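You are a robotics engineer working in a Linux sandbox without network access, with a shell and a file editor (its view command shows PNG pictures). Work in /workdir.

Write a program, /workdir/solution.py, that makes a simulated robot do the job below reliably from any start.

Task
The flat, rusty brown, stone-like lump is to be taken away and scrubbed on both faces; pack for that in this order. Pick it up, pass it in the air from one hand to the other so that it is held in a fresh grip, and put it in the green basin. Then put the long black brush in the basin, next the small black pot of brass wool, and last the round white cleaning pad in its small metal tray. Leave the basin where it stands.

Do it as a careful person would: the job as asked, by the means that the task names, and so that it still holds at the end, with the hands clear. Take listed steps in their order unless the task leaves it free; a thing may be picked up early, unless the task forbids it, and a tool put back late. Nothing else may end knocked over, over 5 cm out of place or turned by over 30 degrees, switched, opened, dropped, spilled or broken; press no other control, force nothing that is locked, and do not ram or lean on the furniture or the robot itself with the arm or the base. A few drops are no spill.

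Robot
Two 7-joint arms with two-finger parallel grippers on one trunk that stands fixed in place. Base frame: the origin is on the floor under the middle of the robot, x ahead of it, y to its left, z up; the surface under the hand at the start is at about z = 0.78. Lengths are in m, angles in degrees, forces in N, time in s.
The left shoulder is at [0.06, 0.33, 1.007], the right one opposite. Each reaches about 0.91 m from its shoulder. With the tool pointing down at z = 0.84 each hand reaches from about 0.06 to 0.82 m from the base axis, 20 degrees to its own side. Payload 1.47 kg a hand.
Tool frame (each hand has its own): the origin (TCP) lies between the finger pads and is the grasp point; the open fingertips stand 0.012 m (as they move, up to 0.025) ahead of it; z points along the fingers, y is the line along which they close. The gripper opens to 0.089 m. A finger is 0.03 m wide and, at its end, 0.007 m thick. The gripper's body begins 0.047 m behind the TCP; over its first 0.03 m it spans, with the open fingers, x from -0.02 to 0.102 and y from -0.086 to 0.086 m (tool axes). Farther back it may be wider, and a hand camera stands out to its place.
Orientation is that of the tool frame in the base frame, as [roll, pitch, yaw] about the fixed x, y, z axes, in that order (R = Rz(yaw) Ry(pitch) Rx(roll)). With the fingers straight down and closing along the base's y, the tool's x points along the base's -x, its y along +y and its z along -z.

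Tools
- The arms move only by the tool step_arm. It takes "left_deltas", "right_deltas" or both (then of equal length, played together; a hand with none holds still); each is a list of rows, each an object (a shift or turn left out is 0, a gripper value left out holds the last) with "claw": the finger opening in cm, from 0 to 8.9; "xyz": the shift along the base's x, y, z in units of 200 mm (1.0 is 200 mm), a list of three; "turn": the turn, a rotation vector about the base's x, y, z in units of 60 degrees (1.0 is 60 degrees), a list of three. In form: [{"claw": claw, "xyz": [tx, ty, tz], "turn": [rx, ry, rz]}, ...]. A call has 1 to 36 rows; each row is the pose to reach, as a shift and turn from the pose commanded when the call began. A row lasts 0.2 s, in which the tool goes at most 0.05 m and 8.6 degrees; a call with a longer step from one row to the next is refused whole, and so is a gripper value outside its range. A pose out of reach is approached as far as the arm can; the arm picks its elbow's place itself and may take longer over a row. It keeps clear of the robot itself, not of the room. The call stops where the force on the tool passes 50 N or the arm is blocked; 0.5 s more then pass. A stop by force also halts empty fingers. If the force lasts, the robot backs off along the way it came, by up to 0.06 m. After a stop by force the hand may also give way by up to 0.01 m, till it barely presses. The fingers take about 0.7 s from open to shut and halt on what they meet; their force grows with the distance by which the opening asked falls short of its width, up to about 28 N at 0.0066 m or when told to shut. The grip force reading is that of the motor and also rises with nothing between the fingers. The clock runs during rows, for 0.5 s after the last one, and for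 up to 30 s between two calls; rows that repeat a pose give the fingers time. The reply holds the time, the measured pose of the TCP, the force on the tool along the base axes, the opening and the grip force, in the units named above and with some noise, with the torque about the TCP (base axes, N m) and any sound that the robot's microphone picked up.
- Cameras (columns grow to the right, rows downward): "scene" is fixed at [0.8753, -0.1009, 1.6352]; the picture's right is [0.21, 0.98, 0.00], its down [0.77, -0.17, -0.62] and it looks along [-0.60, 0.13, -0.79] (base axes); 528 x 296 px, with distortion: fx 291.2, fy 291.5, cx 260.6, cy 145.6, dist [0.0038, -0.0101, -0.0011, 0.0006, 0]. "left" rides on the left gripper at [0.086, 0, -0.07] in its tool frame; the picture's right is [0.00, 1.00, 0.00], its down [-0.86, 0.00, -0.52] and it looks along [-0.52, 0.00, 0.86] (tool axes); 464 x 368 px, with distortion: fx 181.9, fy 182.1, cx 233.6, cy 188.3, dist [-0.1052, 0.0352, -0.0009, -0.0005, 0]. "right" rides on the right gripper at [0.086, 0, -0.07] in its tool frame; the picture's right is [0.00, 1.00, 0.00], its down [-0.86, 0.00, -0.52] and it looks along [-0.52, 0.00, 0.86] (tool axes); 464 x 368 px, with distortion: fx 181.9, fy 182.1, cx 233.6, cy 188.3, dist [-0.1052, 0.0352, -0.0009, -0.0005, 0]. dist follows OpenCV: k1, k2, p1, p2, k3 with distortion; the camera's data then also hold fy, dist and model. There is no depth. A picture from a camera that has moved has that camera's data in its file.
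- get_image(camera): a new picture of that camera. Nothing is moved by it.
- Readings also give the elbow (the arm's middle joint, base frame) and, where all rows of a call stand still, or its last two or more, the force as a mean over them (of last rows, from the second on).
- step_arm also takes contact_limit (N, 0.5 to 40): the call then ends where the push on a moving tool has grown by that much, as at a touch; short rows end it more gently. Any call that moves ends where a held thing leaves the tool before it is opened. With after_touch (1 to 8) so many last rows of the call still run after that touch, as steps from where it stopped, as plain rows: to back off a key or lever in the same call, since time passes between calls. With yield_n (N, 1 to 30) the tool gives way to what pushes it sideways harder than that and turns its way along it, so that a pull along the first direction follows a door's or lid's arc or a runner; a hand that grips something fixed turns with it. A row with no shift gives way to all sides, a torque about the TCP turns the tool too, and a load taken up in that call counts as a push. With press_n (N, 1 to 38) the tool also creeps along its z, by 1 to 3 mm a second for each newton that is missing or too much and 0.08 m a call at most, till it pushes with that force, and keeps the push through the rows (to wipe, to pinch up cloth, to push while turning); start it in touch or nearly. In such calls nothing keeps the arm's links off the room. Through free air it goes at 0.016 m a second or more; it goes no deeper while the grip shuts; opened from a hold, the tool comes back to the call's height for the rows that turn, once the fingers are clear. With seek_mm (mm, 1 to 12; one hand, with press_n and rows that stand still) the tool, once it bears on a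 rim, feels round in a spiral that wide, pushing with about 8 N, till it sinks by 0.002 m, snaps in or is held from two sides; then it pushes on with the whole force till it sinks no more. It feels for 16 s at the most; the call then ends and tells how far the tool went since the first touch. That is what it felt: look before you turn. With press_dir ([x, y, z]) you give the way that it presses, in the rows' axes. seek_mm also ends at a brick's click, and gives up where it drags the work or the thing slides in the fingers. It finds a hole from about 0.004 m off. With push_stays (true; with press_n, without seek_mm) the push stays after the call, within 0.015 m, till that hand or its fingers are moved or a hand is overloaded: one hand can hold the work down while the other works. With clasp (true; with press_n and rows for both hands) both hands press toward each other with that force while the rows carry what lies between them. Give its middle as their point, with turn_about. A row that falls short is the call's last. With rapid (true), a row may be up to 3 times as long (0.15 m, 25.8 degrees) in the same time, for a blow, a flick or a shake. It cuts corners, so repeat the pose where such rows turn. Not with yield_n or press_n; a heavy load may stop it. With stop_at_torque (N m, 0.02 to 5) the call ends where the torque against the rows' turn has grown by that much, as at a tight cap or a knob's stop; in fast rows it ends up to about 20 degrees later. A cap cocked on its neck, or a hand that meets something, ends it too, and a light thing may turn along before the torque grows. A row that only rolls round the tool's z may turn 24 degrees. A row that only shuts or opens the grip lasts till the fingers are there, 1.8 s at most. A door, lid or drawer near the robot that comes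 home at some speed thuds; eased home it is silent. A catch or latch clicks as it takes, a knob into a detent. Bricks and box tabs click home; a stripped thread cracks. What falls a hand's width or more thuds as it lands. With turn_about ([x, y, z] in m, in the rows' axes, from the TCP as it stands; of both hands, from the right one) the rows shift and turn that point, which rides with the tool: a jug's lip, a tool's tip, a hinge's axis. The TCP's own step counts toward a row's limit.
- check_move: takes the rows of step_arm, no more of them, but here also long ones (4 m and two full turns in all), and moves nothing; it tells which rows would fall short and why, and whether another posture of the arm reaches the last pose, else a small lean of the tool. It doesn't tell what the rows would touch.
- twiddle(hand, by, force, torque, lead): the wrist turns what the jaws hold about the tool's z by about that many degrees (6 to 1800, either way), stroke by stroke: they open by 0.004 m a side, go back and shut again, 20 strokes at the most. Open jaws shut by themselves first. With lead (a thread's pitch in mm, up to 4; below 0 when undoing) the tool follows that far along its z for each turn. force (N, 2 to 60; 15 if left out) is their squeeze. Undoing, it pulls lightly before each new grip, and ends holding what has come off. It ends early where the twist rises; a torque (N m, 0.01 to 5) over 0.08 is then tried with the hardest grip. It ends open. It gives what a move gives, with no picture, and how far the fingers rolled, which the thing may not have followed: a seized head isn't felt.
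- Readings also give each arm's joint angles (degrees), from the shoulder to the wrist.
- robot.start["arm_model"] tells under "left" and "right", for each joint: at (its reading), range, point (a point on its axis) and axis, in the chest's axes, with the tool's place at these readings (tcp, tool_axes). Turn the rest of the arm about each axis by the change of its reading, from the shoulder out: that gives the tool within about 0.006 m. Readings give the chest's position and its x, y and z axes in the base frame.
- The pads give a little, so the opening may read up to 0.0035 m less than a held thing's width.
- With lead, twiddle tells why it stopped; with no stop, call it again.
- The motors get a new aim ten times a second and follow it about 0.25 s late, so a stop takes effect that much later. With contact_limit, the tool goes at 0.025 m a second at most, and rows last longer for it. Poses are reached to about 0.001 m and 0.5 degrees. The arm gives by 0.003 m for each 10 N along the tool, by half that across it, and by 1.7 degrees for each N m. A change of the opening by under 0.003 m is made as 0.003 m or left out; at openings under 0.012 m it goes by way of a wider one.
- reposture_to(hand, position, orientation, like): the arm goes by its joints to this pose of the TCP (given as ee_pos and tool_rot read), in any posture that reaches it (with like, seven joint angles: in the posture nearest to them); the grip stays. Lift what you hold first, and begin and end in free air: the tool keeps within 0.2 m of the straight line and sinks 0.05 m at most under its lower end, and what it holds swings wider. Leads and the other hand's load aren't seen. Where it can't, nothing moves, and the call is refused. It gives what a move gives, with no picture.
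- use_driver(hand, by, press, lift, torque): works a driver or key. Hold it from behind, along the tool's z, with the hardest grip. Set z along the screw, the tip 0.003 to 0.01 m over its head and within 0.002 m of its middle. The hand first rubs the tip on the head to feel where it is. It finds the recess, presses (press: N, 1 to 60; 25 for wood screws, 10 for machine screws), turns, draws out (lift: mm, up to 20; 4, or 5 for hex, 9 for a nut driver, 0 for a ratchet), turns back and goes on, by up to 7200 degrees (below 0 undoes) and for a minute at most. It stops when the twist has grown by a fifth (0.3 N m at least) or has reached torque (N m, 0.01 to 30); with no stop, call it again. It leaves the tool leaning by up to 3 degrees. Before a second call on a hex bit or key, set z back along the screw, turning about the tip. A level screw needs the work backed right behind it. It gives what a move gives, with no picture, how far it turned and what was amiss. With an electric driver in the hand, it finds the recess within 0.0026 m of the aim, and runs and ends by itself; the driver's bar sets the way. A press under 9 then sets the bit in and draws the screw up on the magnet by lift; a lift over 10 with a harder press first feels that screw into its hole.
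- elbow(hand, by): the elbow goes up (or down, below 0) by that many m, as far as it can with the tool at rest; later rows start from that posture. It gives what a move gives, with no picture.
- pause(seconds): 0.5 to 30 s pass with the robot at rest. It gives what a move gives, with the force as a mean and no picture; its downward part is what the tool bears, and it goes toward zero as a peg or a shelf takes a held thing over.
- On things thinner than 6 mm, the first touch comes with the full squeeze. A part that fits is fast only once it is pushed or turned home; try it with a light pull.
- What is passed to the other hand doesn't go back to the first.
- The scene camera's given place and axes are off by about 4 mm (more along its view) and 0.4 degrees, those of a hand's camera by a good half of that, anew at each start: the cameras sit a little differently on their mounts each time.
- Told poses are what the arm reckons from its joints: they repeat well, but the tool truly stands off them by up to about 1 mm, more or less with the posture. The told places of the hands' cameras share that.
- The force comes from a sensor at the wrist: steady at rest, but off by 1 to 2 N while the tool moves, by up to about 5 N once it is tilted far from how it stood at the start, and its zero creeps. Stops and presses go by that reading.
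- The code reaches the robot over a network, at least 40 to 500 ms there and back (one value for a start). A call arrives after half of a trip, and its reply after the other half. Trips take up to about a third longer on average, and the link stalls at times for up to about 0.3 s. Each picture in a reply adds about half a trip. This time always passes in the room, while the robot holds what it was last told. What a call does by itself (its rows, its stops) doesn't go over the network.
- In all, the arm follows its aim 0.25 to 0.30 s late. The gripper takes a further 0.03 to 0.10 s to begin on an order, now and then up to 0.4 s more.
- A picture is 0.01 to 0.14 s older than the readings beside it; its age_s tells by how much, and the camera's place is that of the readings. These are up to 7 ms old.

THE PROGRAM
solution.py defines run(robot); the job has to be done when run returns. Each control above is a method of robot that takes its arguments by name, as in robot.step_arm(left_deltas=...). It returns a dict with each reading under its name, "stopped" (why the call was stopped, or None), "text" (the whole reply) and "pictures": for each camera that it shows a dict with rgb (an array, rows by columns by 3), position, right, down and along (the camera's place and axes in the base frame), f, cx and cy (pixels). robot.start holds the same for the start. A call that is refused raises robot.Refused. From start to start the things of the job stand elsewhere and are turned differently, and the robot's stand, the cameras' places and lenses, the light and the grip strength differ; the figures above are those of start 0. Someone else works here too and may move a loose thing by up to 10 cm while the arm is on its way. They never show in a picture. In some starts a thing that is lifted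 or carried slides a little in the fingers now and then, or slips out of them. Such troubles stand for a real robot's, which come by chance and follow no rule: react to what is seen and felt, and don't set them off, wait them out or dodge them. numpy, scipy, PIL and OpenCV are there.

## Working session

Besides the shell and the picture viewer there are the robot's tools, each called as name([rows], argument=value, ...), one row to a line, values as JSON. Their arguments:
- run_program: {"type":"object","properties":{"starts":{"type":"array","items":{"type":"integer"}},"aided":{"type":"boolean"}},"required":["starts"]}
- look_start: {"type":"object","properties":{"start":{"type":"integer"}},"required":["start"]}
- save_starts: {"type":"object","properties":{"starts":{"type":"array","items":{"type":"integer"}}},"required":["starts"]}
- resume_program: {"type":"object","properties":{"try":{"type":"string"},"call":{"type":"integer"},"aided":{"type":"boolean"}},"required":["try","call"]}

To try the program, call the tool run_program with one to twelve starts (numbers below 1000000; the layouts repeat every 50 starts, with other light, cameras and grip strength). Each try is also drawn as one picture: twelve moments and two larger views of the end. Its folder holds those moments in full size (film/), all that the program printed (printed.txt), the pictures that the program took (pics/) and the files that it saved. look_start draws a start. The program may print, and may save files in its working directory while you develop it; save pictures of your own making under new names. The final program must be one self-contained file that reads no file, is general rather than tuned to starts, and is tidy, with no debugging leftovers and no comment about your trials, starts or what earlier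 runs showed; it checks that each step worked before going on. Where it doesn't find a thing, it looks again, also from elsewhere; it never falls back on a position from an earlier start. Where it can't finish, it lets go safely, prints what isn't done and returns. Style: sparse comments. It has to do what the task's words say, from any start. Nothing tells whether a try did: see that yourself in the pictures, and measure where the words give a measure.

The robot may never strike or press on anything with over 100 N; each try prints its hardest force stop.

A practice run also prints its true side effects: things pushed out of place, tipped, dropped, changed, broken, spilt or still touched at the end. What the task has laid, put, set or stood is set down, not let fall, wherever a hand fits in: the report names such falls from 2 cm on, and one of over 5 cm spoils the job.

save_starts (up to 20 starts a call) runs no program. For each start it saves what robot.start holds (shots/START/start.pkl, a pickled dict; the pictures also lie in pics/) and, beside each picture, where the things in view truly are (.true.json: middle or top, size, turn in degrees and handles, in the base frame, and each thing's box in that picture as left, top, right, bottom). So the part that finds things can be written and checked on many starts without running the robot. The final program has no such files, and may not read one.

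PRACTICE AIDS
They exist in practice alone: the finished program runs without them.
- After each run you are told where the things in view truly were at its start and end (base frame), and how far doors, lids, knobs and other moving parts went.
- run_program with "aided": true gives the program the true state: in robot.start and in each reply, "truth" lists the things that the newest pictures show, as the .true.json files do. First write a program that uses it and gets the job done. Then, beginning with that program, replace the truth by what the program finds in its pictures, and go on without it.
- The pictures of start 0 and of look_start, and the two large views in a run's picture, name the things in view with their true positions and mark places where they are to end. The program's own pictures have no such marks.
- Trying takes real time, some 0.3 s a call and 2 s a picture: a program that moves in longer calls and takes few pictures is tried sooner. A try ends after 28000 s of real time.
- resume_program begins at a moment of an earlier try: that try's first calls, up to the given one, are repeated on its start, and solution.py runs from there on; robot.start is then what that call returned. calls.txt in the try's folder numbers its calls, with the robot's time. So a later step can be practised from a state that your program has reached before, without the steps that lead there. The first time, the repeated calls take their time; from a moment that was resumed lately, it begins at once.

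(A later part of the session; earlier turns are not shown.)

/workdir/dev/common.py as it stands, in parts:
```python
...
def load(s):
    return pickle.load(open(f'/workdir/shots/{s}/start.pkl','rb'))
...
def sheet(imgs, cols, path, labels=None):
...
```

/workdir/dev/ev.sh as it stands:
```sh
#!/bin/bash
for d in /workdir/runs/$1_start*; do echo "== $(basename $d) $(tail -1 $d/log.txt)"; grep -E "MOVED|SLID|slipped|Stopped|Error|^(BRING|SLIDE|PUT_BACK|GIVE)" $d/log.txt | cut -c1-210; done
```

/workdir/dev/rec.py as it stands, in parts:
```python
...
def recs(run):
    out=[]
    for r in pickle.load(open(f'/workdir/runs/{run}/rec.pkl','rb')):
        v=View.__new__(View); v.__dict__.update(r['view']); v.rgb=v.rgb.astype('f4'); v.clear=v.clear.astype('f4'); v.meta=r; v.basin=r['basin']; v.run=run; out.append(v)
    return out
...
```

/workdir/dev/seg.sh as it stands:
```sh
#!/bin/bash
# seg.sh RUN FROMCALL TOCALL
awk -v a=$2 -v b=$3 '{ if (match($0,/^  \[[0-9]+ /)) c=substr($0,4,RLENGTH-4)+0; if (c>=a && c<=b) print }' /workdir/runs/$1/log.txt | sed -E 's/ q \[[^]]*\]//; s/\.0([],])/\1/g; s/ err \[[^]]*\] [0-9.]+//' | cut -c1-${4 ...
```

run_program(starts=[110,117,133,144,122,175,109,111,135,142,139,121], aided=true)

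```text
start 110: the program ran to its end; ended at 263 s after 110 calls; force stops 0; side effects: none; picture: runs/027_start110/film.png
truly, at the start (base frame, m): rusty scrap iron lump middle [0.374, -0.066, 0.792], turned -87.0 degrees; basin top [0.34, 0.18, 0.784], turned 90.0 degrees; flux brush middle [0.62, 0.035, 0.789], turned 94.0 degrees; brass wool tip cleaner middle [0.54, 0.18, 0.795], turned 90.0 degrees; alcohol pad middle [0.625, 0.19, 0.787], turned 90.0 degrees; basin middle [0.34, 0.18, 0.833], turned 90.0 degrees; lid middle [0.52, -0.02, 0.798], turned 90.0 degrees; soldering iron middle [0.573, 0.28, 0.825], turned -180.0 degrees; insulating tape middle [0.5, -0.115, 0.789], turned 90.0 degrees; soldering station middle [0.544, 0.43, 0.83], turned 90.0 degrees; rosin tin middle [0.52, -0.02, 0.79], turned 90.0 degrees; soldering iron stand middle [0.58, 0.28, 0.807], turned 90.0 degrees; solder reel middle [0.566, 0.077, 0.794], turned 70.0 degrees; tube neck board middle [0.535, -0.231, 0.789], turned 90.0 degrees; soldering station switch middle [0.611, 0.394, 0.814], turned to -12.0 degrees (shut -12.0, open 12.0); thick cable offcut middle [0.678, -0.092, 0.784]
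truly, at the end (base frame, m): rusty scrap iron lump middle [0.343, 0.133, 0.796], turned -139.0 degrees; basin top [0.34, 0.18, 0.784], turned 90.0 degrees; flux brush middle [0.289, 0.189, 0.793], turned 82.0 degrees; brass wool tip cleaner middle [0.34, 0.228, 0.799], turned 61.0 degrees; alcohol pad middle [0.405, 0.192, 0.791], turned -28.0 degrees; cross screwdriver middle [0.23, -0.4, 0.795], turned 90.0 degrees; soldering station middle [0.544, 0.43, 0.83], turned 90.0 degrees; soldering station plug middle [0.52, 0.703, 0.88], turned 0.0 degrees; soldering station cord middle [0.514, 0.61, 0.794]; anode cap middle [0.545, -0.395, 0.787], turned 90.0 degrees; basin middle [0.34, 0.18, 0.833], turned 90.0 degrees; temperature dial middle [0.619, 0.448, 0.813], turned to 0.0 degrees (shut 0.0, open 270.0); soldering station switch middle [0.611, 0.394, 0.814], turned to -12.0 degrees (shut -12.0, open 12.0); soldering iron middle [0.573, 0.28, 0.825], turned -180.0 degrees; tube neck board middle [0.535, -0.231, 0.789], turned 90.0 degrees
truly, parts that move: soldering station switch turns from -12 (shut) to 12 (open) degrees: -12 at the start, -12 to -12 on the way, -12 at the end; temperature dial turns from 0 (shut) to 270 (open) degrees: 0 at the start, 0 to 0 on the way, 0 at the end
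All four things are in the basin.
cpu 9 s pics 24 calls 110

start 117: the program ran to its end; ended at 282 s after 112 calls; force stops 0; side effects: none; picture: runs/027_start117/film.png
truly, at the start (base frame, m): rusty scrap iron lump middle [0.279, -0.125, 0.792], turned 28.0 degrees; basin top [0.34, 0.13, 0.784], turned 90.0 degrees; flux brush middle [0.62, -0.015, 0.789], turned 94.0 degrees; brass wool tip cleaner middle [0.54, 0.13, 0.795], turned 90.0 degrees; alcohol pad middle [0.617, 0.123, 0.787], turned -81.0 degrees; basin middle [0.34, 0.13, 0.833], turned 90.0 degrees; soldering iron middle [0.573, 0.23, 0.825], turned -180.0 degrees; solder reel middle [0.566, 0.028, 0.794], turned 70.0 degrees; soldering station middle [0.544, 0.38, 0.83], turned 90.0 degrees; soldering iron stand middle [0.58, 0.23, 0.807], turned 90.0 degrees; lid middle [0.52, -0.07, 0.798], turned 90.0 degrees; insulating tape middle [0.5, -0.165, 0.789], turned 90.0 degrees; rosin tin middle [0.52, -0.07, 0.79], turned 90.0 degrees; soldering station switch middle [0.611, 0.344, 0.814], turned to -12.0 degrees (shut -12.0, open 12.0)
truly, at the end (base frame, m): rusty scrap iron lump middle [0.344, 0.082, 0.796], turned -139.0 degrees; basin top [0.34, 0.13, 0.784], turned 90.0 degrees; flux brush middle [0.289, 0.134, 0.793], turned 85.0 degrees; brass wool tip cleaner middle [0.342, 0.178, 0.799], turned 65.0 degrees; alcohol pad middle [0.41, 0.142, 0.791], turned 139.0 degrees; cross screwdriver middle [0.23, -0.45, 0.795], turned 90.0 degrees; soldering station plug middle [0.52, 0.653, 0.88], turned 0.0 degrees; soldering station middle [0.544, 0.38, 0.83], turned 90.0 degrees; soldering station cord middle [0.514, 0.56, 0.794]; anode cap middle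 [0.545, -0.445, 0.787], turned 90.0 degrees; temperature dial middle [0.618, 0.398, 0.813], turned to 0.0 degrees (shut 0.0, open 270.0); tube neck board middle [0.535, -0.281, 0.789], turned 90.0 degrees; soldering station switch middle [0.611, 0.344, 0.814], turned to -12.0 degrees (shut -12.0, open 12.0); basin middle [0.34, 0.13, 0.833], turned 90.0 degrees
truly, parts that move: soldering station switch turns from -12 (shut) to 12 (open) degrees: -12 at the start, -12 to -12 on the way, -12 at the end; temperature dial turns from 0 (shut) to 270 (open) degrees: 0 at the start, 0 to 0 on the way, 0 at the end
All four things are in the basin.
cpu 9 s pics 24 calls 112

start 133: the program ran to its end; ended at 241 s after 111 calls; force stops 0; side effects: none; picture: runs/027_start133/film.png
truly, at the start (base frame, m): rusty scrap iron lump middle [0.337, -0.301, 0.792], turned -111.0 degrees; basin top [0.34, 0.08, 0.784], turned 90.0 degrees; flux brush middle [0.62, -0.065, 0.789], turned 94.0 degrees; brass wool tip cleaner middle [0.54, 0.08, 0.795], turned 90.0 degrees; alcohol pad middle [0.631, 0.09, 0.787], turned 51.0 degrees; basin middle [0.34, 0.08, 0.833], turned 90.0 degrees; lid middle [0.52, -0.12, 0.798], turned 90.0 degrees; insulating tape middle [0.5, -0.215, 0.789], turned 90.0 degrees; rosin tin middle [0.52, -0.12, 0.79], turned 90.0 degrees; solder reel middle [0.566, -0.022, 0.794], turned 70.0 degrees; tube neck board middle [0.535, -0.331, 0.789], turned 90.0 degrees; soldering iron middle [0.573, 0.18, 0.825], turned -180.0 degrees; soldering station middle [0.544, 0.33, 0.83], turned 90.0 degrees; soldering iron stand middle [0.58, 0.18, 0.807], turned 90.0 degrees
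truly, at the end (base frame, m): rusty scrap iron lump middle [0.343, 0.033, 0.796], turned -141.0 degrees; basin top [0.34, 0.08, 0.784], turned 90.0 degrees; flux brush middle [0.287, 0.083, 0.793], turned 88.0 degrees; brass wool tip cleaner middle [0.337, 0.131, 0.799], turned 49.0 degrees; alcohol pad middle [0.408, 0.094, 0.791], turned -54.0 degrees; soldering station plug middle [0.52, 0.603, 0.88], turned 0.0 degrees; cross screwdriver middle [0.23, -0.5, 0.795], turned 90.0 degrees; soldering station cord middle [0.514, 0.51, 0.794]; soldering station middle [0.544, 0.33, 0.83], turned 90.0 degrees; anode cap middle [0.545, -0.495, 0.787], turned 90.0 degrees; tube neck board middle [0.535, -0.331, 0.789], turned 90.0 degrees; temperature dial middle [0.618, 0.348, 0.813], turned to 0.0 degrees (shut 0.0, open 270.0); bench power supply plug middle [0.68, 0.603, 0.88], turned 0.0 degrees; insulating tape middle [0.5, -0.215, 0.789], turned 90.0 degrees; soldering station switch middle [0.611, 0.294, 0.814], turned to -12.0 degrees (shut -12.0, open 12.0)
truly, parts that move: temperature dial turns from 0 (shut) to 270 (open) degrees: 0 at the start, 0 to 0 on the way, 0 at the end; soldering station switch turns from -12 (shut) to 12 (open) degrees: -12 at the start, -12 to -12 on the way, -12 at the end
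All four things are in the basin.
cpu 9 s pics 24 calls 111

start 144: the program ran to its end; ended at 288 s after 115 calls; force stops 0; side effects: none; picture: runs/027_start144/film.png
truly, at the start (base frame, m): rusty scrap iron lump middle [0.425, -0.091, 0.792], turned 86.0 degrees; basin top [0.39, 0.13, 0.784], turned 90.0 degrees; flux brush middle [0.67, -0.015, 0.789], turned 94.0 degrees; brass wool tip cleaner middle [0.655, 0.139, 0.795], turned 23.0 degrees; alcohol pad middle [0.914, 0.135, 0.787], turned -3.0 degrees; basin middle [0.39, 0.13, 0.833], turned 90.0 degrees; insulating tape middle [0.55, -0.165, 0.789], turned 90.0 degrees
truly, at the end (base frame, m): rusty scrap iron lump middle [0.389, 0.08, 0.796], turned 35.0 degrees; basin top [0.39, 0.13, 0.784], turned 90.0 degrees; flux brush middle [0.335, 0.131, 0.793], turned 89.0 degrees; brass wool tip cleaner middle [0.388, 0.179, 0.799], turned 51.0 degrees; alcohol pad middle [0.449, 0.154, 0.791], turned -15.0 degrees; cross screwdriver middle [0.28, -0.45, 0.795], turned 90.0 degrees; soldering station plug middle [0.57, 0.653, 0.88], turned 0.0 degrees; soldering station middle [0.594, 0.38, 0.83], turned 90.0 degrees; soldering station cord middle [0.564, 0.56, 0.794]; anode cap middle [0.595, -0.445, 0.787], turned 90.0 degrees; basin middle [0.39, 0.13, 0.833], turned 90.0 degrees; tube neck board middle [0.585, -0.281, 0.789], turned 90.0 degrees
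truly, parts that move: temperature dial turns from 0 (shut) to 270 (open) degrees: 0 at the start, 0 to 0 on the way, 0 at the end; soldering station switch turns from -12 (shut) to 12 (open) degrees: -12 at the start, -12 to -12 on the way, -12 at the end; lighter lever slides from 0 (shut) to 3 (open) mm: -0 at the start, -0 to -0 on the way, -0 at the end
All four things are in the basin.
cpu 10 s pics 25 calls 115

start 122: the program ran to its end; ended at 304 s after 136 calls; force stops 0; side effects: none; picture: runs/027_start122/film.png
truly, at the start (base frame, m): rusty scrap iron lump middle [0.323, -0.055, 0.792], turned -126.0 degrees; basin top [0.34, 0.18, 0.784], turned 90.0 degrees; flux brush middle [0.62, 0.035, 0.789], turned 94.0 degrees; brass wool tip cleaner middle [0.622, 0.184, 0.795], turned 37.0 degrees; alcohol pad middle [0.827, 0.182, 0.787], turned 123.0 degrees; basin middle [0.34, 0.18, 0.833], turned 90.0 degrees; lid middle [0.52, -0.02, 0.798], turned 90.0 degrees; insulating tape middle [0.5, -0.115, 0.789], turned 90.0 degrees; rosin tin middle [0.52, -0.02, 0.79], turned 90.0 degrees; soldering iron middle [0.573, 0.28, 0.825], turned -180.0 degrees; soldering station middle [0.544, 0.43, 0.83], turned 90.0 degrees; tube neck board middle [0.535, -0.231, 0.789], turned 90.0 degrees; solder reel middle [0.566, 0.078, 0.794], turned 70.0 degrees; soldering iron stand middle [0.58, 0.28, 0.807], turned 90.0 degrees; soldering station switch middle [0.611, 0.394, 0.814], turned to -12.0 degrees (shut -12.0, open 12.0); temperature dial middle [0.618, 0.448, 0.813], turned to 0.0 degrees (shut 0.0, open 270.0)
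truly, at the end (base frame, m): rusty scrap iron lump middle [0.341, 0.136, 0.796], turned -139.0 degrees; basin top [0.34, 0.18, 0.784], turned 90.0 degrees; flux brush middle [0.295, 0.189, 0.793], turned 72.0 degrees; brass wool tip cleaner middle [0.362, 0.228, 0.799], turned 40.0 degrees; alcohol pad middle [0.407, 0.182, 0.791], turned 125.0 degrees; cross screwdriver middle [0.23, -0.4, 0.795], turned 90.0 degrees; soldering station middle [0.544, 0.43, 0.83], turned 90.0 degrees; soldering station plug middle [0.52, 0.703, 0.88], turned 0.0 degrees; soldering station cord middle [0.514, 0.61, 0.794]; anode cap middle [0.545, -0.395, 0.787], turned 90.0 degrees; basin middle [0.34, 0.18, 0.833], turned 90.0 degrees; degaussing lead middle [0.599, -0.506, 0.8]; temperature dial middle [0.618, 0.448, 0.813], turned to 0.0 degrees (shut 0.0, open 270.0); soldering station switch middle [0.611, 0.394, 0.814], turned to -12.0 degrees (shut -12.0, open 12.0); soldering iron middle [0.573, 0.28, 0.825], turned -180.0 degrees; tube neck board middle [0.535, -0.231, 0.789], turned 90.0 degrees
truly, parts that move: soldering station switch turns from -12 (shut) to 12 (open) degrees: -12 at the start, -12 to -12 on the way, -12 at the end; temperature dial turns from 0 (shut) to 270 (open) degrees: 0 at the start, 0 to 0 on the way, 0 at the end; lighter lever slides from 0 (shut) to 3 (open) mm: -0 at the start, -0 to -0 on the way, -0 at the end
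All four things are in the basin.
cpu 14 s pics 31 calls 136

start 175: the program ran to its end; ended at 283 s after 111 calls; force stops 0; side effects: none; picture: runs/027_start175/film.png
truly, at the start (base frame, m): rusty scrap iron lump middle [0.315, -0.165, 0.792], turned -173.0 degrees; basin top [0.34, 0.08, 0.784], turned 90.0 degrees; flux brush middle [0.62, -0.065, 0.789], turned 94.0 degrees; brass wool tip cleaner middle [0.54, 0.08, 0.795], turned 90.0 degrees; alcohol pad middle [0.625, 0.09, 0.787], turned 90.0 degrees; basin middle [0.34, 0.08, 0.833], turned 90.0 degrees; soldering iron middle [0.573, 0.18, 0.825], turned -180.0 degrees; soldering station middle [0.544, 0.33, 0.83], turned 90.0 degrees; lid middle [0.52, -0.12, 0.798], turned 90.0 degrees; soldering iron stand middle [0.58, 0.18, 0.807], turned 90.0 degrees; rosin tin middle [0.52, -0.12, 0.79], turned 90.0 degrees; insulating tape middle [0.5, -0.215, 0.789], turned 90.0 degrees; soldering station switch middle [0.611, 0.294, 0.814], turned to -12.0 degrees (shut -12.0, open 12.0); solder reel middle [0.566, -0.023, 0.794], turned 70.0 degrees
truly, at the end (base frame, m): rusty scrap iron lump middle [0.338, 0.031, 0.796], turned 160.0 degrees; basin top [0.34, 0.08, 0.784], turned 90.0 degrees; flux brush middle [0.284, 0.08, 0.793], turned 89.0 degrees; brass wool tip cleaner middle [0.345, 0.13, 0.799], turned -52.0 degrees; alcohol pad middle [0.41, 0.093, 0.791], turned -31.0 degrees; soldering station plug middle [0.52, 0.603, 0.88], turned 0.0 degrees; cross screwdriver middle [0.23, -0.5, 0.795], turned 90.0 degrees; soldering station cord middle [0.514, 0.51, 0.794]; soldering station middle [0.544, 0.33, 0.83], turned 90.0 degrees; anode cap middle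 [0.545, -0.495, 0.787], turned 90.0 degrees; tube neck board middle [0.535, -0.331, 0.789], turned 90.0 degrees; degaussing lead middle [0.599, -0.606, 0.8]; temperature dial middle [0.619, 0.348, 0.813], turned to 0.0 degrees (shut 0.0, open 270.0); insulating tape middle [0.5, -0.215, 0.789], turned 90.0 degrees; bench power supply plug middle [0.68, 0.603, 0.88], turned 0.0 degrees; soldering station switch middle [0.611, 0.294, 0.814], turned to -12.0 degrees (shut -12.0, open 12.0)
truly, parts that move: soldering station switch turns from -12 (shut) to 12 (open) degrees: -12 at the start, -12 to -12 on the way, -12 at the end; temperature dial turns from 0 (shut) to 270 (open) degrees: 0 at the start, 0 to 0 on the way, 0 at the end
All four things are in the basin.
cpu 9 s pics 24 calls 111

start 109: the program ran to its end; ended at 295 s after 121 calls; force stops 0; side effects: solder reel was pushed out of place; picture: runs/027_start109/film.png
truly, at the start (base frame, m): rusty scrap iron lump middle [0.245, -0.182, 0.792], turned -9.0 degrees; basin top [0.34, 0.08, 0.784], turned 90.0 degrees; flux brush middle [0.629, -0.038, 0.789], turned 91.0 degrees; brass wool tip cleaner middle [0.643, 0.089, 0.795], turned 179.0 degrees; alcohol pad middle [0.831, 0.081, 0.787], turned 19.0 degrees; soldering station middle [0.544, 0.33, 0.83], turned 90.0 degrees; basin middle [0.34, 0.08, 0.833], turned 90.0 degrees; soldering iron middle [0.573, 0.18, 0.825], turned -180.0 degrees; soldering station switch middle [0.611, 0.294, 0.814], turned to -12.0 degrees (shut -12.0, open 12.0); soldering iron stand middle [0.58, 0.18, 0.807], turned 90.0 degrees; temperature dial middle [0.618, 0.348, 0.813], turned to 0.0 degrees (shut 0.0, open 270.0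); lid middle [0.52, -0.12, 0.798], turned 90.0 degrees; insulating tape middle [0.5, -0.215, 0.789], turned 90.0 degrees; rosin tin middle [0.52, -0.12, 0.79], turned 90.0 degrees
truly, at the end (base frame, m): rusty scrap iron lump middle [0.343, 0.033, 0.796], turned -142.0 degrees; basin top [0.34, 0.08, 0.784], turned 90.0 degrees; flux brush middle [0.288, 0.079, 0.793], turned 88.0 degrees; brass wool tip cleaner middle [0.338, 0.128, 0.799], turned -164.0 degrees; alcohol pad middle [0.406, 0.09, 0.791], turned 37.0 degrees; cross screwdriver middle [0.23, -0.5, 0.795], turned 90.0 degrees; soldering station plug middle [0.52, 0.603, 0.88], turned 0.0 degrees; soldering station cord middle [0.514, 0.51, 0.794]; soldering station middle [0.544, 0.33, 0.83], turned 90.0 degrees; anode cap middle [0.545, -0.495, 0.787], turned 90.0 degrees; tube neck board middle [0.535, -0.331, 0.789], turned 90.0 degrees; degaussing lead middle [0.599, -0.606, 0.8]; temperature dial middle [0.618, 0.348, 0.813], turned to 0.0 degrees (shut 0.0, open 270.0); insulating tape middle [0.5, -0.215, 0.789], turned 90.0 degrees; bench power supply plug middle [0.68, 0.603, 0.88], turned 0.0 degrees; soldering station switch middle [0.611, 0.294, 0.814], turned to -12.0 degrees (shut -12.0, open 12.0)
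truly, parts that move: soldering station switch turns from -12 (shut) to 12 (open) degrees: -12 at the start, -12 to -12 on the way, -12 at the end; temperature dial turns from 0 (shut) to 270 (open) degrees: 0 at the start, 0 to 0 on the way, 0 at the end; lighter lever slides from 0 (shut) to 3 (open) mm: -0 at the start, -0 to -0 on the way, -0 at the end
All four things are in the basin.
cpu 11 s pics 27 calls 121

start 111: the program ran to its end; ended at 250 s after 111 calls; force stops 0; side effects: none; picture: runs/027_start111/film.png
truly, at the start (base frame, m): rusty scrap iron lump middle [0.428, -0.343, 0.792], turned 67.0 degrees; basin top [0.34, 0.13, 0.784], turned 90.0 degrees; flux brush middle [0.62, -0.015, 0.789], turned 94.0 degrees; brass wool tip cleaner middle [0.54, 0.13, 0.795], turned 90.0 degrees; alcohol pad middle [0.832, 0.157, 0.787], turned -54.0 degrees; basin middle [0.34, 0.13, 0.833], turned 90.0 degrees; soldering iron middle [0.573, 0.23, 0.825], turned -180.0 degrees; soldering station middle [0.544, 0.38, 0.83], turned 90.0 degrees; soldering iron stand middle [0.58, 0.23, 0.807], turned 90.0 degrees; soldering station switch middle [0.611, 0.344, 0.814], turned to -12.0 degrees (shut -12.0, open 12.0); insulating tape middle [0.5, -0.165, 0.789], turned 90.0 degrees; lid middle [0.52, -0.07, 0.798], turned 90.0 degrees; temperature dial middle [0.618, 0.398, 0.813], turned to 0.0 degrees (shut 0.0, open 270.0); solder reel middle [0.566, 0.028, 0.794], turned 70.0 degrees; rosin tin middle [0.52, -0.07, 0.79], turned 90.0 degrees; tube neck board middle [0.535, -0.281, 0.789], turned 90.0 degrees
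truly, at the end (base frame, m): rusty scrap iron lump middle [0.343, 0.076, 0.796], turned 33.0 degrees; basin top [0.34, 0.13, 0.784], turned 90.0 degrees; flux brush middle [0.289, 0.135, 0.793], turned 84.0 degrees; brass wool tip cleaner middle [0.342, 0.179, 0.799], turned 45.0 degrees; alcohol pad middle [0.408, 0.143, 0.791], turned -50.0 degrees; cross screwdriver middle [0.23, -0.45, 0.795], turned 90.0 degrees; soldering station plug middle [0.52, 0.653, 0.88], turned 0.0 degrees; soldering station middle [0.544, 0.38, 0.83], turned 90.0 degrees; soldering station cord middle [0.514, 0.56, 0.794]; anode cap middle [0.545, -0.445, 0.787], turned 90.0 degrees; degaussing lead middle [0.599, -0.556, 0.8]; temperature dial middle [0.618, 0.398, 0.813], turned to 0.0 degrees (shut 0.0, open 270.0); tube neck board middle [0.535, -0.281, 0.789], turned 90.0 degrees; soldering station switch middle [0.611, 0.344, 0.814], turned to -12.0 degrees (shut -12.0, open 12.0); basin middle [0.34, 0.13, 0.833], turned 90.0 degrees
truly, parts that move: soldering station switch turns from -12 (shut) to 12 (open) degrees: -12 at the start, -12 to -12 on the way, -12 at the end; temperature dial turns from 0 (shut) to 270 (open) degrees: 0 at the start, 0 to 0 on the way, 0 at the end
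All four things are in the basin.
cpu 10 s pics 24 calls 111

start 135: the program ran to its end; ended at 280 s after 111 calls; force stops 1, the hardest at 50 N; side effects: none; picture: runs/027_start135/film.png
truly, at the start (base frame, m): rusty scrap iron lump middle [0.307, -0.199, 0.792], turned 54.0 degrees; basin top [0.34, 0.18, 0.784], turned 90.0 degrees; flux brush middle [0.62, 0.035, 0.789], turned 94.0 degrees; brass wool tip cleaner middle [0.54, 0.18, 0.795], turned 90.0 degrees; alcohol pad middle [0.832, 0.242, 0.787], turned 78.0 degrees; basin middle [0.34, 0.18, 0.833], turned 90.0 degrees; insulating tape middle [0.5, -0.115, 0.789], turned 90.0 degrees; soldering iron middle [0.573, 0.28, 0.825], turned -180.0 degrees; lid middle [0.52, -0.02, 0.798], turned 90.0 degrees; soldering station middle [0.544, 0.43, 0.83], turned 90.0 degrees; rosin tin middle [0.52, -0.02, 0.79], turned 90.0 degrees; solder reel middle [0.566, 0.078, 0.794], turned 70.0 degrees; soldering iron stand middle [0.58, 0.28, 0.807], turned 90.0 degrees; tube neck board middle [0.535, -0.231, 0.789], turned 90.0 degrees
truly, at the end (base frame, m): rusty scrap iron lump middle [0.343, 0.134, 0.796], turned -141.0 degrees; basin top [0.34, 0.18, 0.784], turned 90.0 degrees; flux brush middle [0.287, 0.189, 0.793], turned 82.0 degrees; brass wool tip cleaner middle [0.341, 0.23, 0.799], turned 50.0 degrees; alcohol pad middle [0.401, 0.196, 0.791], turned 96.0 degrees; cross screwdriver middle [0.23, -0.4, 0.795], turned 90.0 degrees; soldering station middle [0.544, 0.43, 0.83], turned 90.0 degrees; soldering station plug middle [0.52, 0.703, 0.88], turned 0.0 degrees; soldering station cord middle [0.514, 0.61, 0.794]; anode cap middle [0.545, -0.395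, 0.787], turned 90.0 degrees; basin middle [0.34, 0.18, 0.833], turned 90.0 degrees; temperature dial middle [0.618, 0.448, 0.813], turned to 0.0 degrees (shut 0.0, open 270.0); soldering station switch middle [0.611, 0.394, 0.814], turned to -12.0 degrees (shut -12.0, open 12.0); soldering iron middle [0.573, 0.28, 0.825], turned -180.0 degrees; tube neck board middle [0.535, -0.231, 0.789], turned 90.0 degrees
truly, parts that move: temperature dial turns from 0 (shut) to 270 (open) degrees: 0 at the start, 0 to 0 on the way, 0 at the end; soldering station switch turns from -12 (shut) to 12 (open) degrees: -12 at the start, -12 to -12 on the way, -12 at the end
All four things are in the basin.
cpu 10 s pics 24 calls 111

start 142: the program ran to its end; ended at 257 s after 119 calls; force stops 0; side effects: none; picture: runs/027_start142/film.png
truly, at the start (base frame, m): rusty scrap iron lump middle [0.261, -0.123, 0.792], turned 146.0 degrees; basin top [0.34, 0.13, 0.784], turned 90.0 degrees; flux brush middle [0.342, -0.224, 0.789], turned -162.0 degrees; brass wool tip cleaner middle [0.54, 0.13, 0.795], turned 90.0 degrees; alcohol pad middle [0.834, 0.159, 0.787], turned 147.0 degrees; basin middle [0.34, 0.13, 0.833], turned 90.0 degrees; soldering iron middle [0.573, 0.23, 0.825], turned -180.0 degrees; soldering station middle [0.544, 0.38, 0.83], turned 90.0 degrees; soldering iron stand middle [0.58, 0.23, 0.807], turned 90.0 degrees; solder reel middle [0.566, 0.028, 0.794], turned 70.0 degrees; lid middle [0.52, -0.07, 0.798], turned 90.0 degrees; insulating tape middle [0.5, -0.165, 0.789], turned 90.0 degrees; rosin tin middle [0.52, -0.07, 0.79], turned 90.0 degrees; soldering station switch middle [0.611, 0.344, 0.814], turned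 to -12.0 degrees (shut -12.0, open 12.0)
truly, at the end (base frame, m): rusty scrap iron lump middle [0.34, 0.077, 0.796], turned 32.0 degrees; basin top [0.34, 0.13, 0.784], turned 90.0 degrees; flux brush middle [0.288, 0.134, 0.793], turned 85.0 degrees; brass wool tip cleaner middle [0.338, 0.179, 0.799], turned 84.0 degrees; alcohol pad middle [0.409, 0.142, 0.791], turned 151.0 degrees; cross screwdriver middle [0.23, -0.45, 0.795], turned 90.0 degrees; soldering station plug middle [0.52, 0.653, 0.88], turned 0.0 degrees; soldering station middle [0.544, 0.38, 0.83], turned 90.0 degrees; soldering station cord middle [0.514, 0.56, 0.794]; anode cap middle [0.545, -0.445, 0.787], turned 90.0 degrees; temperature dial middle [0.618, 0.398, 0.813], turned to 0.0 degrees (shut 0.0, open 270.0); tube neck board middle [0.535, -0.281, 0.789], turned 90.0 degrees; soldering station switch middle [0.611, 0.344, 0.814], turned to -12.0 degrees (shut -12.0, open 12.0); basin middle [0.34, 0.13, 0.833], turned 90.0 degrees
truly, parts that move: soldering station switch turns from -12 (shut) to 12 (open) degrees: -12 at the start, -12 to -12 on the way, -12 at the end; temperature dial turns from 0 (shut) to 270 (open) degrees: 0 at the start, 0 to 0 on the way, 0 at the end
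All four things are in the basin.
cpu 10 s pics 27 calls 119

start 139: the program ran to its end; ended at 245 s after 111 calls; force stops 0; side effects: none; picture: runs/027_start139/film.png
truly, at the start (base frame, m): rusty scrap iron lump middle [0.289, -0.135, 0.792], turned -87.0 degrees; basin top [0.34, 0.13, 0.784], turned 90.0 degrees; flux brush middle [0.62, -0.015, 0.789], turned 94.0 degrees; brass wool tip cleaner middle [0.62, 0.128, 0.795], turned -74.0 degrees; alcohol pad middle [0.86, 0.178, 0.787], turned 147.0 degrees; basin middle [0.34, 0.13, 0.833], turned 90.0 degrees; insulating tape middle [0.5, -0.165, 0.789], turned 90.0 degrees; lid middle [0.52, -0.07, 0.798], turned 90.0 degrees; rosin tin middle [0.52, -0.07, 0.79], turned 90.0 degrees; tube neck board middle [0.535, -0.281, 0.789], turned 90.0 degrees; solder reel middle [0.566, 0.027, 0.794], turned 70.0 degrees; soldering iron middle [0.573, 0.23, 0.825], turned -180.0 degrees; soldering station middle [0.544, 0.38, 0.83], turned 90.0 degrees
truly, at the end (base frame, m): rusty scrap iron lump middle [0.342, 0.071, 0.796], turned -144.0 degrees; basin top [0.34, 0.13, 0.784], turned 90.0 degrees; flux brush middle [0.288, 0.134, 0.793], turned 84.0 degrees; brass wool tip cleaner middle [0.341, 0.179, 0.799], turned -53.0 degrees; alcohol pad middle [0.403, 0.142, 0.791], turned 149.0 degrees; cross screwdriver middle [0.23, -0.45, 0.795], turned 90.0 degrees; soldering station plug middle [0.52, 0.653, 0.88], turned 0.0 degrees; soldering station middle [0.544, 0.38, 0.83], turned 90.0 degrees; soldering station cord middle [0.514, 0.56, 0.794]; anode cap middle [0.545, -0.445, 0.787], turned 90.0 degrees; degaussing lead middle [0.599, -0.556, 0.8]; tube screw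 middle [0.57, -0.682, 0.837], turned 99.0 degrees; temperature dial middle [0.619, 0.398, 0.813], turned to 0.0 degrees (shut 0.0, open 270.0); tube neck board middle [0.535, -0.281, 0.789], turned 90.0 degrees; soldering station switch middle [0.611, 0.344, 0.814], turned to -12.0 degrees (shut -12.0, open 12.0); basin middle [0.34, 0.13, 0.833], turned 90.0 degrees
truly, parts that move: temperature dial turns from 0 (shut) to 270 (open) degrees: 0 at the start, 0 to 0 on the way, 0 at the end; soldering station switch turns from -12 (shut) to 12 (open) degrees: -12 at the start, -12 to -12 on the way, -12 at the end
All four things are in the basin.
cpu 10 s pics 24 calls 111

start 121: the program ran to its end; ended at 307 s after 117 calls; force stops 0; side effects: none; picture: runs/027_start121/film.png
truly, at the start (base frame, m): rusty scrap iron lump middle [0.245, -0.288, 0.792], turned 86.0 degrees; basin top [0.34, 0.13, 0.784], turned 90.0 degrees; flux brush middle [0.62, -0.015, 0.789], turned 94.0 degrees; brass wool tip cleaner middle [0.54, 0.13, 0.795], turned 90.0 degrees; alcohol pad middle [0.625, 0.14, 0.787], turned 90.0 degrees; basin middle [0.34, 0.13, 0.833], turned 90.0 degrees; insulating tape middle [0.5, -0.165, 0.789], turned 90.0 degrees; lid middle [0.52, -0.07, 0.798], turned 90.0 degrees; rosin tin middle [0.52, -0.07, 0.79], turned 90.0 degrees; tube neck board middle [0.535, -0.281, 0.789], turned 90.0 degrees; soldering iron middle [0.573, 0.23, 0.825], turned -180.0 degrees; solder reel middle [0.566, 0.027, 0.794], turned 70.0 degrees; soldering station middle [0.544, 0.38, 0.83], turned 90.0 degrees; soldering iron stand middle [0.58, 0.23, 0.807], turned 90.0 degrees; soldering station switch middle [0.611,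 0.344, 0.814], turned to -12.0 degrees (shut -12.0, open 12.0)
truly, at the end (base frame, m): rusty scrap iron lump middle [0.34, 0.078, 0.796], turned 35.0 degrees; basin top [0.34, 0.13, 0.784], turned 90.0 degrees; flux brush middle [0.294, 0.137, 0.793], turned 74.0 degrees; brass wool tip cleaner middle [0.359, 0.175, 0.799], turned 65.0 degrees; alcohol pad middle [0.411, 0.121, 0.791], turned -45.0 degrees; cross screwdriver middle [0.23, -0.45, 0.795], turned 90.0 degrees; soldering station plug middle [0.52, 0.653, 0.88], turned 0.0 degrees; soldering station middle [0.544, 0.38, 0.83], turned 90.0 degrees; soldering station cord middle [0.514, 0.56, 0.794]; anode cap middle [0.545, -0.445, 0.787], turned 90.0 degrees; degaussing lead middle [0.599, -0.556, 0.8]; temperature dial middle [0.619, 0.398, 0.813], turned to 0.0 degrees (shut 0.0, open 270.0); tube neck board middle [0.535, -0.281, 0.789], turned 90.0 degrees; soldering station switch middle [0.611, 0.344, 0.814], turned to -12.0 degrees (shut -12.0, open 12.0); basin middle [0.34, 0.13, 0.833], turned 90.0 degrees
truly, parts that move: soldering station switch turns from -12 (shut) to 12 (open) degrees: -12 at the start, -12 to -12 on the way, -12 at the end; temperature dial turns from 0 (shut) to 270 (open) degrees: 0 at the start, 0 to 0 on the way, 0 at the end
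All four things are in the basin.
cpu 10 s pics 27 calls 117
```

```bash
cd /workdir/dev; ./ev.sh 027; grep -n "stopped\|force" ../runs/027_start135/log.txt | cut -c1-300 | head; grep -n -i "force" ../runs/027_start135/calls.txt | head
```

```text
== 027_start109 cpu 11 s pics 27 calls 121
  MOVED call 52 flux brush [0.629, -0.038, 0.789] -> [0.603, -0.023, 0.789] d 0.030 yaw 91.0 -> 96.0 tilt 0
  MOVED call 64 solder reel [0.566, -0.022, 0.794] -> [0.604, -0.011, 0.794] d 0.040 yaw 70.0 -> 39.0 tilt 0
== 027_start110 cpu 9 s pics 24 calls 110
== 027_start111 cpu 10 s pics 24 calls 111
  MOVED call 11 neck board wire [0.699, -0.356, 0.832] -> [0.698, -0.367, 0.834] d 0.011 yaw None -> None tilt None
  MOVED call 18 neck board wire [0.698, -0.367, 0.834] -> [0.699, -0.356, 0.832] d 0.011 yaw None -> None tilt None
  SLID call 58 t 129-134 left black brush [37.0, 0.0, 16.0] -> [35.0, -0.0, 19.0] tilt 0 -> 0 z 0.976 w 0.012 
  SLID call 102 t 223-229 left cleaning pad [-7.0, -0.0, 22.0] -> [-5.0, -0.0, 18.0] tilt 0 -> 0 z 0.916 w 0.0555 
== 027_start117 cpu 9 s pics 24 calls 112
== 027_start121 cpu 10 s pics 27 calls 117
  MOVED call 11 rusty scrap iron lump [0.245, -0.288, 0.792] -> [0.304, -0.36, 0.792] d 0.093 yaw 86.0 -> 80.0 tilt 0
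== 027_start122 cpu 14 s pics 31 calls 136
  MOVED call 51 flux brush [0.62, 0.035, 0.789] -> [0.643, 0.052, 0.789] d 0.029 yaw 94.0 -> 87.0 tilt 0
  MOVED call 80 capacitor discharger [0.674, 0.029, 0.787] -> [0.673, 0.03, 0.795] d 0.008 yaw 95.0 -> 94.0 tilt 12
  MOVED call 81 capacitor discharger [0.673, 0.03, 0.795] -> [0.674, 0.029, 0.787] d 0.008 yaw 94.0 -> 94.0 tilt 0
== 027_start133 cpu 9 s pics 24 calls 111
== 027_start135 cpu 10 s pics 24 calls 111
  SLID call 59 t 150-156 left black brush [34.0, 0.0, 22.0] -> [35.0, 0.0, 25.0] tilt 4 -> 7 z 0.97 w 0.0121 
  MOVED call 95 battery [1.05, 0.289, 0.787] -> [1.05, 0.362, 0.787] d 0.073 yaw 170.0 -> -175.0 tilt 15
== 027_start139 cpu 10 s pics 24 calls 111
  SLID call 34 t 73-76 left rusty lump [-1.0, 0.0, 11.0] -> [-2.0, -0.0, 17.0] tilt 14 -> 41 z 0.954 w 0.0235 
  SLID call 58 t 127-132 left black brush [36.0, 0.0, 16.0] -> [35.0, 1.0, 19.0] tilt 1 -> 2 z 0.976 w 0.0119 
  MOVED call 94 battery [1.05, 0.238, 0.787] -> [1.05, 0.312, 0.787] d 0.074 yaw 170.0 -> -175.0 tilt 15
== 027_start142 cpu 10 s pics 27 calls 119
  MOVED call 11 rusty scrap iron lump [0.261, -0.123, 0.792] -> [0.309, -0.174, 0.792] d 0.070 yaw 146.0 -> 150.0 tilt 0
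== 027_start144 cpu 10 s pics 25 calls 115
  MOVED call 100 battery [1.1, 0.239, 0.787] -> [1.1, 0.312, 0.787] d 0.073 yaw 170.0 -> -175.0 tilt 15
== 027_start175 cpu 9 s pics 24 calls 111
48:  [39 105s] l [0.343, 0.129, 0.809] [0.0, -48.0, 0.0] T err [0.3, -0.4, 8.0] 0.4 w 0.0236 q [5.0, -5.0, 9.0, 159.0, 80.0, 48.0, -55.0] F [3.4, 1.3, -7.0] IN [-1.0, -1.0, 11.0] tilt 42 yaw -146 stopped in row 14 (left hand): the force on the tool changed by as muc
83:  [64 171s] l [0.293, 0.223, 0.799] [0.0, -0.0, -98.0] T err [-0.0, -0.5, 16.3] 0.2 w 0.01 q [-10.0, -33.0, 43.0, 169.0, 34.0, 42.0, -98.0] F [0.3, 0.2, 0.7] IN [34.0, 1.0, 22.0] tilt 0 yaw -180 stopped in row 12 (left hand): the force on the tool passed its limit 
114:  [85 218s] l [0.345, 0.228, 0.804] [0.0, -0.0, -28.0] T err [0.1, 0.2, 13.1] 0.2 w 0.0665 q [-40.0, -33.0, 66.0, 159.0, 45.0, 46.0, -41.0] F [0.0, 0.2, -1.5] IN [-4.0, 0.0, 17.0] tilt 0 yaw 79 stopped in row 13 (left hand): the force on the tool changed by as muc
147:  [106 268s] l [0.403, 0.196, 0.798] [19.0, 4.0, 12.0] T err [0.4, -0.0, 13.3] 0.2 w 0.0556 q [-48.0, -34.0, 88.0, 158.0, 58.0, 20.0, 1.0] F [-1.0, 0.1, 1.7] IN [-9.0, -1.0, 18.0] tilt 0 yaw 84 stopped in row 13 (left hand): the force on the tool changed by as muc
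```

```bash
cd /workdir/dev; ./seg.sh 027_start109 48 68 220; echo; ./seg.sh 027_start135 58 67 260; cat rec.py
```

```text
  [48 126s] l [0.63, -0.002, 0.935] [0, -0, -89]  w 0.0884 F [0, 0.2, -0.2]  
  pic 10 left look_closely call 49
  find black brush pic 10 score 1.00 [0.629, -0.039] ang 91 roll 0 ERR [0.2, -1] yaw 0.1 tilt 0
  grip ('left', [0.629, -0.003, 0.805], [0, -0, -89], 'cost 0.58')
CLOSE_ON black brush
  [51 130s] l [0.629, -0.003, 0.935] [0, -0, -89]  w 0.0224 F [0.2, -0.1, -0.2]  
  MOVED call 52 flux brush [0.629, -0.038, 0.789] -> [0.603, -0.023, 0.789] d 0.030 yaw 91.0 -> 96.0 tilt 0
  [52 136s] l [0.629, -0.003, 0.845] [0, -0, -89] T w 0.0224 F [0.4, 0.1, -0.1] IN [20, 26, 57] tilt 0 yaw -175 
  pic 11 left close_on call 53
  find black brush pic 11 score 0.44 [0.609, -0.072] ang 276 roll 0 ERR [5.8, -49] yaw -179.7 tilt 0
  grip ('left', [0.629, -0.003, 0.805], [0, -0, -89], 'cost 0.66')
  [54 139s] l [0.629, -0.003, 0.935] [-0, -0, -89]  w 0.0224 F [0.4, 0.1, -0.1]  
  [55 140s] l [0.629, -0.003, 0.935] [0, -0, -89]  w 0.0224 F [0.4, 0.2, -0.2]  
  pic 12 left look_closely call 56
  find black brush pic 12 score 0.78 [0.604, -0.025] ang 95 roll 0 ERR [1.1, -2.1] yaw -0.6 tilt 0
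  grip ('left', [0.601, 0.011, 0.805], [0, -0, -85], 'cost 0.81')
CLOSE_ON black brush
  [57 143s] l [0.601, 0.011, 0.935] [0, -0, -85]  w 0.0224 F [0.4, 0, -0.1]  
  [58 148s] l [0.601, 0.011, 0.845] [0, -0, -85] T w 0.0224 F [0.2, -0.1, 0.3] IN [35, 1, 57] tilt 0 yaw -179 
  pic 13 left close_on call 59
  find black brush pic 13 score 0.77 [0.604, -0.024] ang 96 roll 0 ERR [0.6, -1] yaw -0.5 tilt 0
  [60 151s] l [0.6, 0.012, 0.835] [0, -0, -84]  w 0.0224 F [0.1, 0.1, 0] IN [35, 1, 47] tilt 0 yaw -180 
  [61 154s] l [0.6, 0.012, 0.805] [0, -0, -84] T w 0.0224 F [0.2, -0.2, 0] IN [35, 1, 16] tilt 0 yaw -180 
  squeeze left 0.012 27.5 [0.4, -0.1, -0.1]
  MOVED call 64 solder reel [0.566, -0.022, 0.794] -> [0.604, -0.011, 0.794] d 0.040 yaw 70.0 -> 39.0 tilt 0
  [64 160s] l [0.6, 0.012, 0.995] [-0, -0, -84]  w 0.012 F [0.3, 0.2, -0.6] IN [35, 0, 16] tilt 0 yaw -180 
PUT_IN_BASIN black brush
  place [0.289, 0.114, 0.809] [0, -0, -92] rel [-0.052, 0] room 0.009
  [65 165s] l [0.289, 0.114, 0.995] [0, -0, -92]  w 0.012 F [0.2, 0, -0.2] IN [35, 1, 17] tilt 0 yaw 180 
  pic 14 scene follow_basin call 66
  follow False
  [67 167s] l [0.289, 0.114, 0.995] [0, -0, -92]  w 0.012 F [0.3, 0.1, -0.3] IN [35, 0, 16] tilt 0 yaw -180 

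  [58 150s] l [0.618, 0.069, 0.995] [0, -0, -85]  w 0.0121 F [0, -0.2, 0] IN [34, 0, 22] tilt 4 yaw -180 
PUT_IN_BASIN black brush
  place [0.293, 0.223, 0.811] [0, -0, -98] rel [-0.052, 0.008] room 0.01
  SLID call 59 t 150-156 left black brush [34, 0, 22] -> [35, 0, 25] tilt 4 -> 7 z 0.97 w 0.0121 
  [59 156s] l [0.293, 0.223, 0.995] [0, -0, -98]  w 0.0121 F [0.3, -0.2, -0.1] IN [35, 0, 25] tilt 7 yaw -180 
  pic 12 scene follow_basin call 60
  follow False
  [61 158s] l [0.293, 0.223, 0.995] [0, -0, -98]  w 0.0121 F [0, 0.1, -0.1] IN [35, 1, 25] tilt 7 yaw 180 
  [63 168s] l [0.293, 0.223, 0.856] [0, -0, -98] T w 0.0121 F [0, 0.2, 0.3] IN [35, 1, 25] tilt 7 yaw -180 
  [64 171s] l [0.293, 0.223, 0.799] [0, -0, -98] T w 0.01 F [0.3, 0.2, 0.7] IN [34, 1, 22] tilt 0 yaw -180 stopped in row 12 (left hand): the force on the tool passed its limit 
  [66 174s] l [0.293, 0.223, 0.935] [0, -1, -98]  w 0.018 F [0.3, 0.1, 0]  
  [67 178s] l [0.322, 0.189, 1.02] [0, 0, -28]  w 0.018 F [-0.2, 0.1, -0.2]  
  pic 13 left study_basin call 68
  basin [0.34, 0.18] [0, 0] taken cm2 67.04
  gained True 13.8
PACK pot of brass wool
PICK pot of brass wool
  pic 14 scene sightings call 69
  find pot of brass wool pic 14 score 0.62 [0.542, 0.177] ang 0 roll 0.0 ERR [1.7, -2.7] yaw -90.0 tilt 0
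  grip ('left', [0.542, 0.177, 0.812], [0, 0, 10], 'cost 0.65')
from common import *; import prog; from prog import *
def recs(run):
    out=[]
    for r in pickle.load(open(f'/workdir/runs/{run}/rec.pkl','rb')):
        v=View.__new__(View); v.__dict__.update(r['view']); v.rgb=v.rgb.astype('f4'); v.clear=v.clear.astype('f4'); v.meta=r; v.basin=r['basin']; v.run=run; out.append(v)
    return out
def show(run,ids,cols=3,path='/workdir/view/a.png'):
    V=recs(run); sheet([V[i].rgb.astype('u1') for i in ids],cols,path,[f"{i} {V[i].meta['cam']} {V[i].meta['by']}" for i in ids])
if __name__=='__main__':
    import sys; show(sys.argv[1],[int(a) for a in sys.argv[2:]])
```

```bash
cd /workdir/dev; ./seg.sh 027_start122 48 92 200
```

```text
  [50 109s] l [0.619, 0.071, 0.935] [0, -0, -86]  w 0.0215 F [0.1, 0.1, 0.3]  
  MOVED call 51 flux brush [0.62, 0.035, 0.789] -> [0.643, 0.052, 0.789] d 0.029 yaw 94.0 -> 87.0 tilt 0
  [51 114s] l [0.619, 0.071, 0.845] [0, -0, -86] T w 0.0215 F [-0.3, 0, 0.5] IN [20, -23, 57] tilt 0 yaw 173 
  pic 11 left close_on call 52
  find black brush pic 11 none [0.643, 0.052, 0.789]
  grip ('right', [0.623, 0.005, 0.805], [-0, 0, 94], 'cost 1.32')
  [53 116s] l [0.619, 0.071, 0.935] [0, 0, -86]  w 0.0215 F [-0.2, -0.2, 0.3]  
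  [54 122s] l [0.32, 0.47, 1.1] [0, 0, 28]  w 0.0215 F [-0.1, -0.6, 0.3]  
  [55 128s] r [0.623, 0.005, 0.935] [-0, 0, 94]  w 0.0887 F [-0.3, -0.1, 0.1]  
  pic 12 right look_closely call 56
  find black brush pic 12 score 0.64 [0.645, 0.054] ang 86 roll 0 ERR [1.6, 1.8] yaw -1.4 tilt 0
  grip ('left', [0.647, 0.09, 0.805], [-0, -0, -94], 'cost 1.10')
  [57 134s] r [0.32, -0.47, 1.1] [0, 0, -28]  w 0.0887 F [0.3, 0.5, -0.1]  
  [58 139s] l [0.647, 0.09, 0.935] [-0, -0, -94]  w 0.0215 F [0.4, -0.2, 0.1]  
  pic 13 left look_closely call 59
  find black brush pic 13 score 0.94 [0.645, 0.053] ang 87 roll 0 ERR [1.7, 0.8] yaw -0.2 tilt 0
  grip ('left', [0.647, 0.089, 0.805], [-0, -0, -93], 'cost 1.00')
CLOSE_ON black brush
  [60 142s] l [0.647, 0.089, 0.935] [-0, -0, -93]  w 0.0215 F [0.5, 0, 0.3]  
  [61 147s] l [0.647, 0.089, 0.845] [-0, -0, -93] T w 0.0215 F [0.4, -0.3, 0] IN [36, 2, 56] tilt 0 yaw -180 
  pic 14 left close_on call 62
  find black brush pic 14 score 0.96 [0.644, 0.052] ang 87 roll 0 ERR [0.9, -0.1] yaw 0.4 tilt 0
  [63 149s] l [0.645, 0.088, 0.835] [-0, -0, -93]  w 0.0215 F [0.1, -0.6, 0.4] IN [36, 1, 46] tilt 0 yaw 179 
  [64 151s] l [0.645, 0.088, 0.805] [-0, -0, -93] T w 0.0215 F [-0.5, -0.9, 1.9] IN [36, 1, 24] tilt 0 yaw 179 stopped in row 9 (left hand): the force on the tool changed by as much
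  grip ('left', [0.647, 0.089, 0.805], [-0, -0, -93], 'cost 1.66')
  [65 153s] l [0.646, 0.088, 0.935] [-0, 0, -92]  w 0.0215 F [0.2, -0.2, 0.1]  
  [66 155s] l [0.647, 0.089, 0.935] [-0, -0, -93]  w 0.0215 F [0.3, -0.7, 0.1]  
  pic 15 left look_closely call 67
  find black brush pic 15 score 0.93 [0.645, 0.052] ang 87 roll 0 ERR [1.6, -0.2] yaw -0.3 tilt 0
  grip ('left', [0.647, 0.088, 0.805], [-0, -0, -93], 'cost 1.57')
CLOSE_ON black brush
  [68 157s] l [0.647, 0.088, 0.935] [-0, -0, -93]  w 0.0215 F [0.2, -0.8, 0.6]  
  [69 162s] l [0.647, 0.088, 0.845] [-0, -0, -93] T w 0.0215 F [0.3, -0.4, 0.2] IN [36, 2, 57] tilt 0 yaw -180 
  pic 16 left close_on call 70
  find black brush pic 16 score 0.97 [0.644, 0.052] ang 88 roll 0 ERR [0.9, -0.1] yaw 0.5 tilt 0
  [71 164s] l [0.645, 0.088, 0.835] [-0, -0, -92]  w 0.0215 F [0.1, -0.2, 0.1] IN [36, 1, 46] tilt 0 yaw 179 
  [72 167s] l [0.645, 0.088, 0.805] [-0, -0, -92] T w 0.0215 F [0, -0.5, 1.1] IN [35, 1, 23] tilt 0 yaw 180 stopped in row 9 (left hand): the force on the tool changed by as much
  grip ('left', [0.647, 0.089, 0.808], [-1, -15, -93], 'cost 2.01')
  [73 169s] l [0.646, 0.087, 0.935] [1, 0, -93]  w 0.0215 F [0.4, -0.2, 0.1]  
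  [74 171s] l [0.648, 0.115, 0.935] [-1, -15, -93]  w 0.0215 F [0.1, -0.7, 0.6]  
  pic 17 left look_closely call 75
  find black brush pic 17 score 0.92 [0.644, 0.054] ang 87 roll 0 ERR [1.3, 1.7] yaw 0.0 tilt 0
  grip ('left', [0.646, 0.091, 0.808], [-1, -15, -93], 'cost 1.66')
CLOSE_ON black brush
  [76 174s] l [0.648, 0.117, 0.935] [-1, -15, -93]  w 0.0215 F [0, -0.8, 1.2]  
  [77 178s] l [0.646, 0.091, 0.848] [-1, -15, -93] T w 0.0215 F [-0.3, -0.5, 0.4] IN [22, 1, 68] tilt 0 yaw 180 
  pic 18 left close_on call 78
  find black brush pic 18 score 0.50 [0.645, 0.053] ang 87 roll 0 ERR [1.6, 0.7] yaw -0.1 tilt 0
  [79 181s] l [0.647, 0.09, 0.838] [-1, -15, -93]  w 0.0215 F [0.1, -0.6, 0.8] IN [24, 2, 58] tilt 0 yaw 180 
  MOVED call 80 capacitor discharger [0.674, 0.029, 0.787] -> [0.673, 0.03, 0.795] d 0.008 yaw 95.0 -> 94.0 tilt 12
  [80 184s] l [0.647, 0.09, 0.808] [-1, -15, -93] T w 0.0215 F [-0.4, 0, 3.3] IN [32, 2, 30] tilt 0 yaw -180 
  MOVED call 81 capacitor discharger [0.673, 0.03, 0.795] -> [0.674, 0.029, 0.787] d 0.008 yaw 94.0 -> 94.0 tilt 0
  squeeze left 0.012 27.1 [-0.3, -0.8, 2.2]
  [83 188s] l [0.647, 0.09, 0.995] [-1, -15, -93]  w 0.012 F [0, -0.3, 0.7] IN [32, 1, 29] tilt 0 yaw 179 
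PUT_IN_BASIN black brush
  place [0.308, 0.226, 0.814] [-5, -14, -108] rel [-0.044, 0.008] room 0.01
  [84 194s] l [0.308, 0.226, 0.995] [-5, -14, -108]  w 0.012 F [0.3, -0.7, 0.4] IN [32, 0, 29] tilt 0 yaw 180 
  pic 19 scene follow_basin call 85
  follow False
  [86 195s] l [0.308, 0.226, 0.995] [-5, -14, -108]  w 0.012 F [0.1, -0.6, 0.4] IN [32, 0, 29] tilt 0 yaw 180 
  [87 202s] l [0.308, 0.226, 0.858] [-5, -14, -108] T w 0.012 F [0.1, -0.6, 0.6] IN [32, 1, 29] tilt 0 yaw 180 
  [88 206s] l [0.308, 0.226, 0.802] [-5, -14, -108] T w 0.012 F [0.4, -0.5, 1.7] IN [33, 1, 29] tilt 0 yaw 180 stopped in row 13 (left hand): the force on the tool changed by as muc
  [90 209s] l [0.308, 0.225, 0.935] [-5, -14, -108]  w 0.02 F [0, -0.4, 0.5]  
  [91 214s] l [0.322, 0.191, 1.02] [0, 0, -28]  w 0.02 F [0.1, -0.5, -0.1]  
  pic 20 left study_basin call 92
  basin [0.34, 0.182] [0, 2] taken cm2 65.84
  gained True 13.8
PACK pot of brass wool
PICK pot of brass wool
  pic 21 scene sightings call 93
  find pot of brass wool pic 21 score 0.86 [0.623, 0.184] ang 0 roll 0.0 ERR [0.7, 0] yaw -37.0 tilt 0
  grip ('left', [0.623, 0.184, 0.812], [0, -0, -50], 'cost 0.04')
```

```bash
cd /workdir/dev; python - <<'E'
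from rec import *
A=recs('027_start109'); B=recs('027_start122')
sheet([cv2.resize(v.rgb.astype('u1'),None,fx=1.5,fy=1.5) for v in (A[10],A[12],A[13],B[13],B[14],B[18])],3,'/workdir/view/a.png',['109 10','109 12','109 13','122 13','122 14','122 18'])
E
python - <<'E'
import json,glob
for t in json.load(open(glob.glob('/workdir/shots/0/pics/*left*.true.json')[0]))if glob.glob('/workdir/shots/0/pics/*left*.true.json') else []: print(t)
E
grep -E "^ *6[34]" ../runs/027_start135/calls.txt | cut -c1-400
```

```text
time_s
things
63 167.5 s step_arm
64 170.6 s step_arm
```

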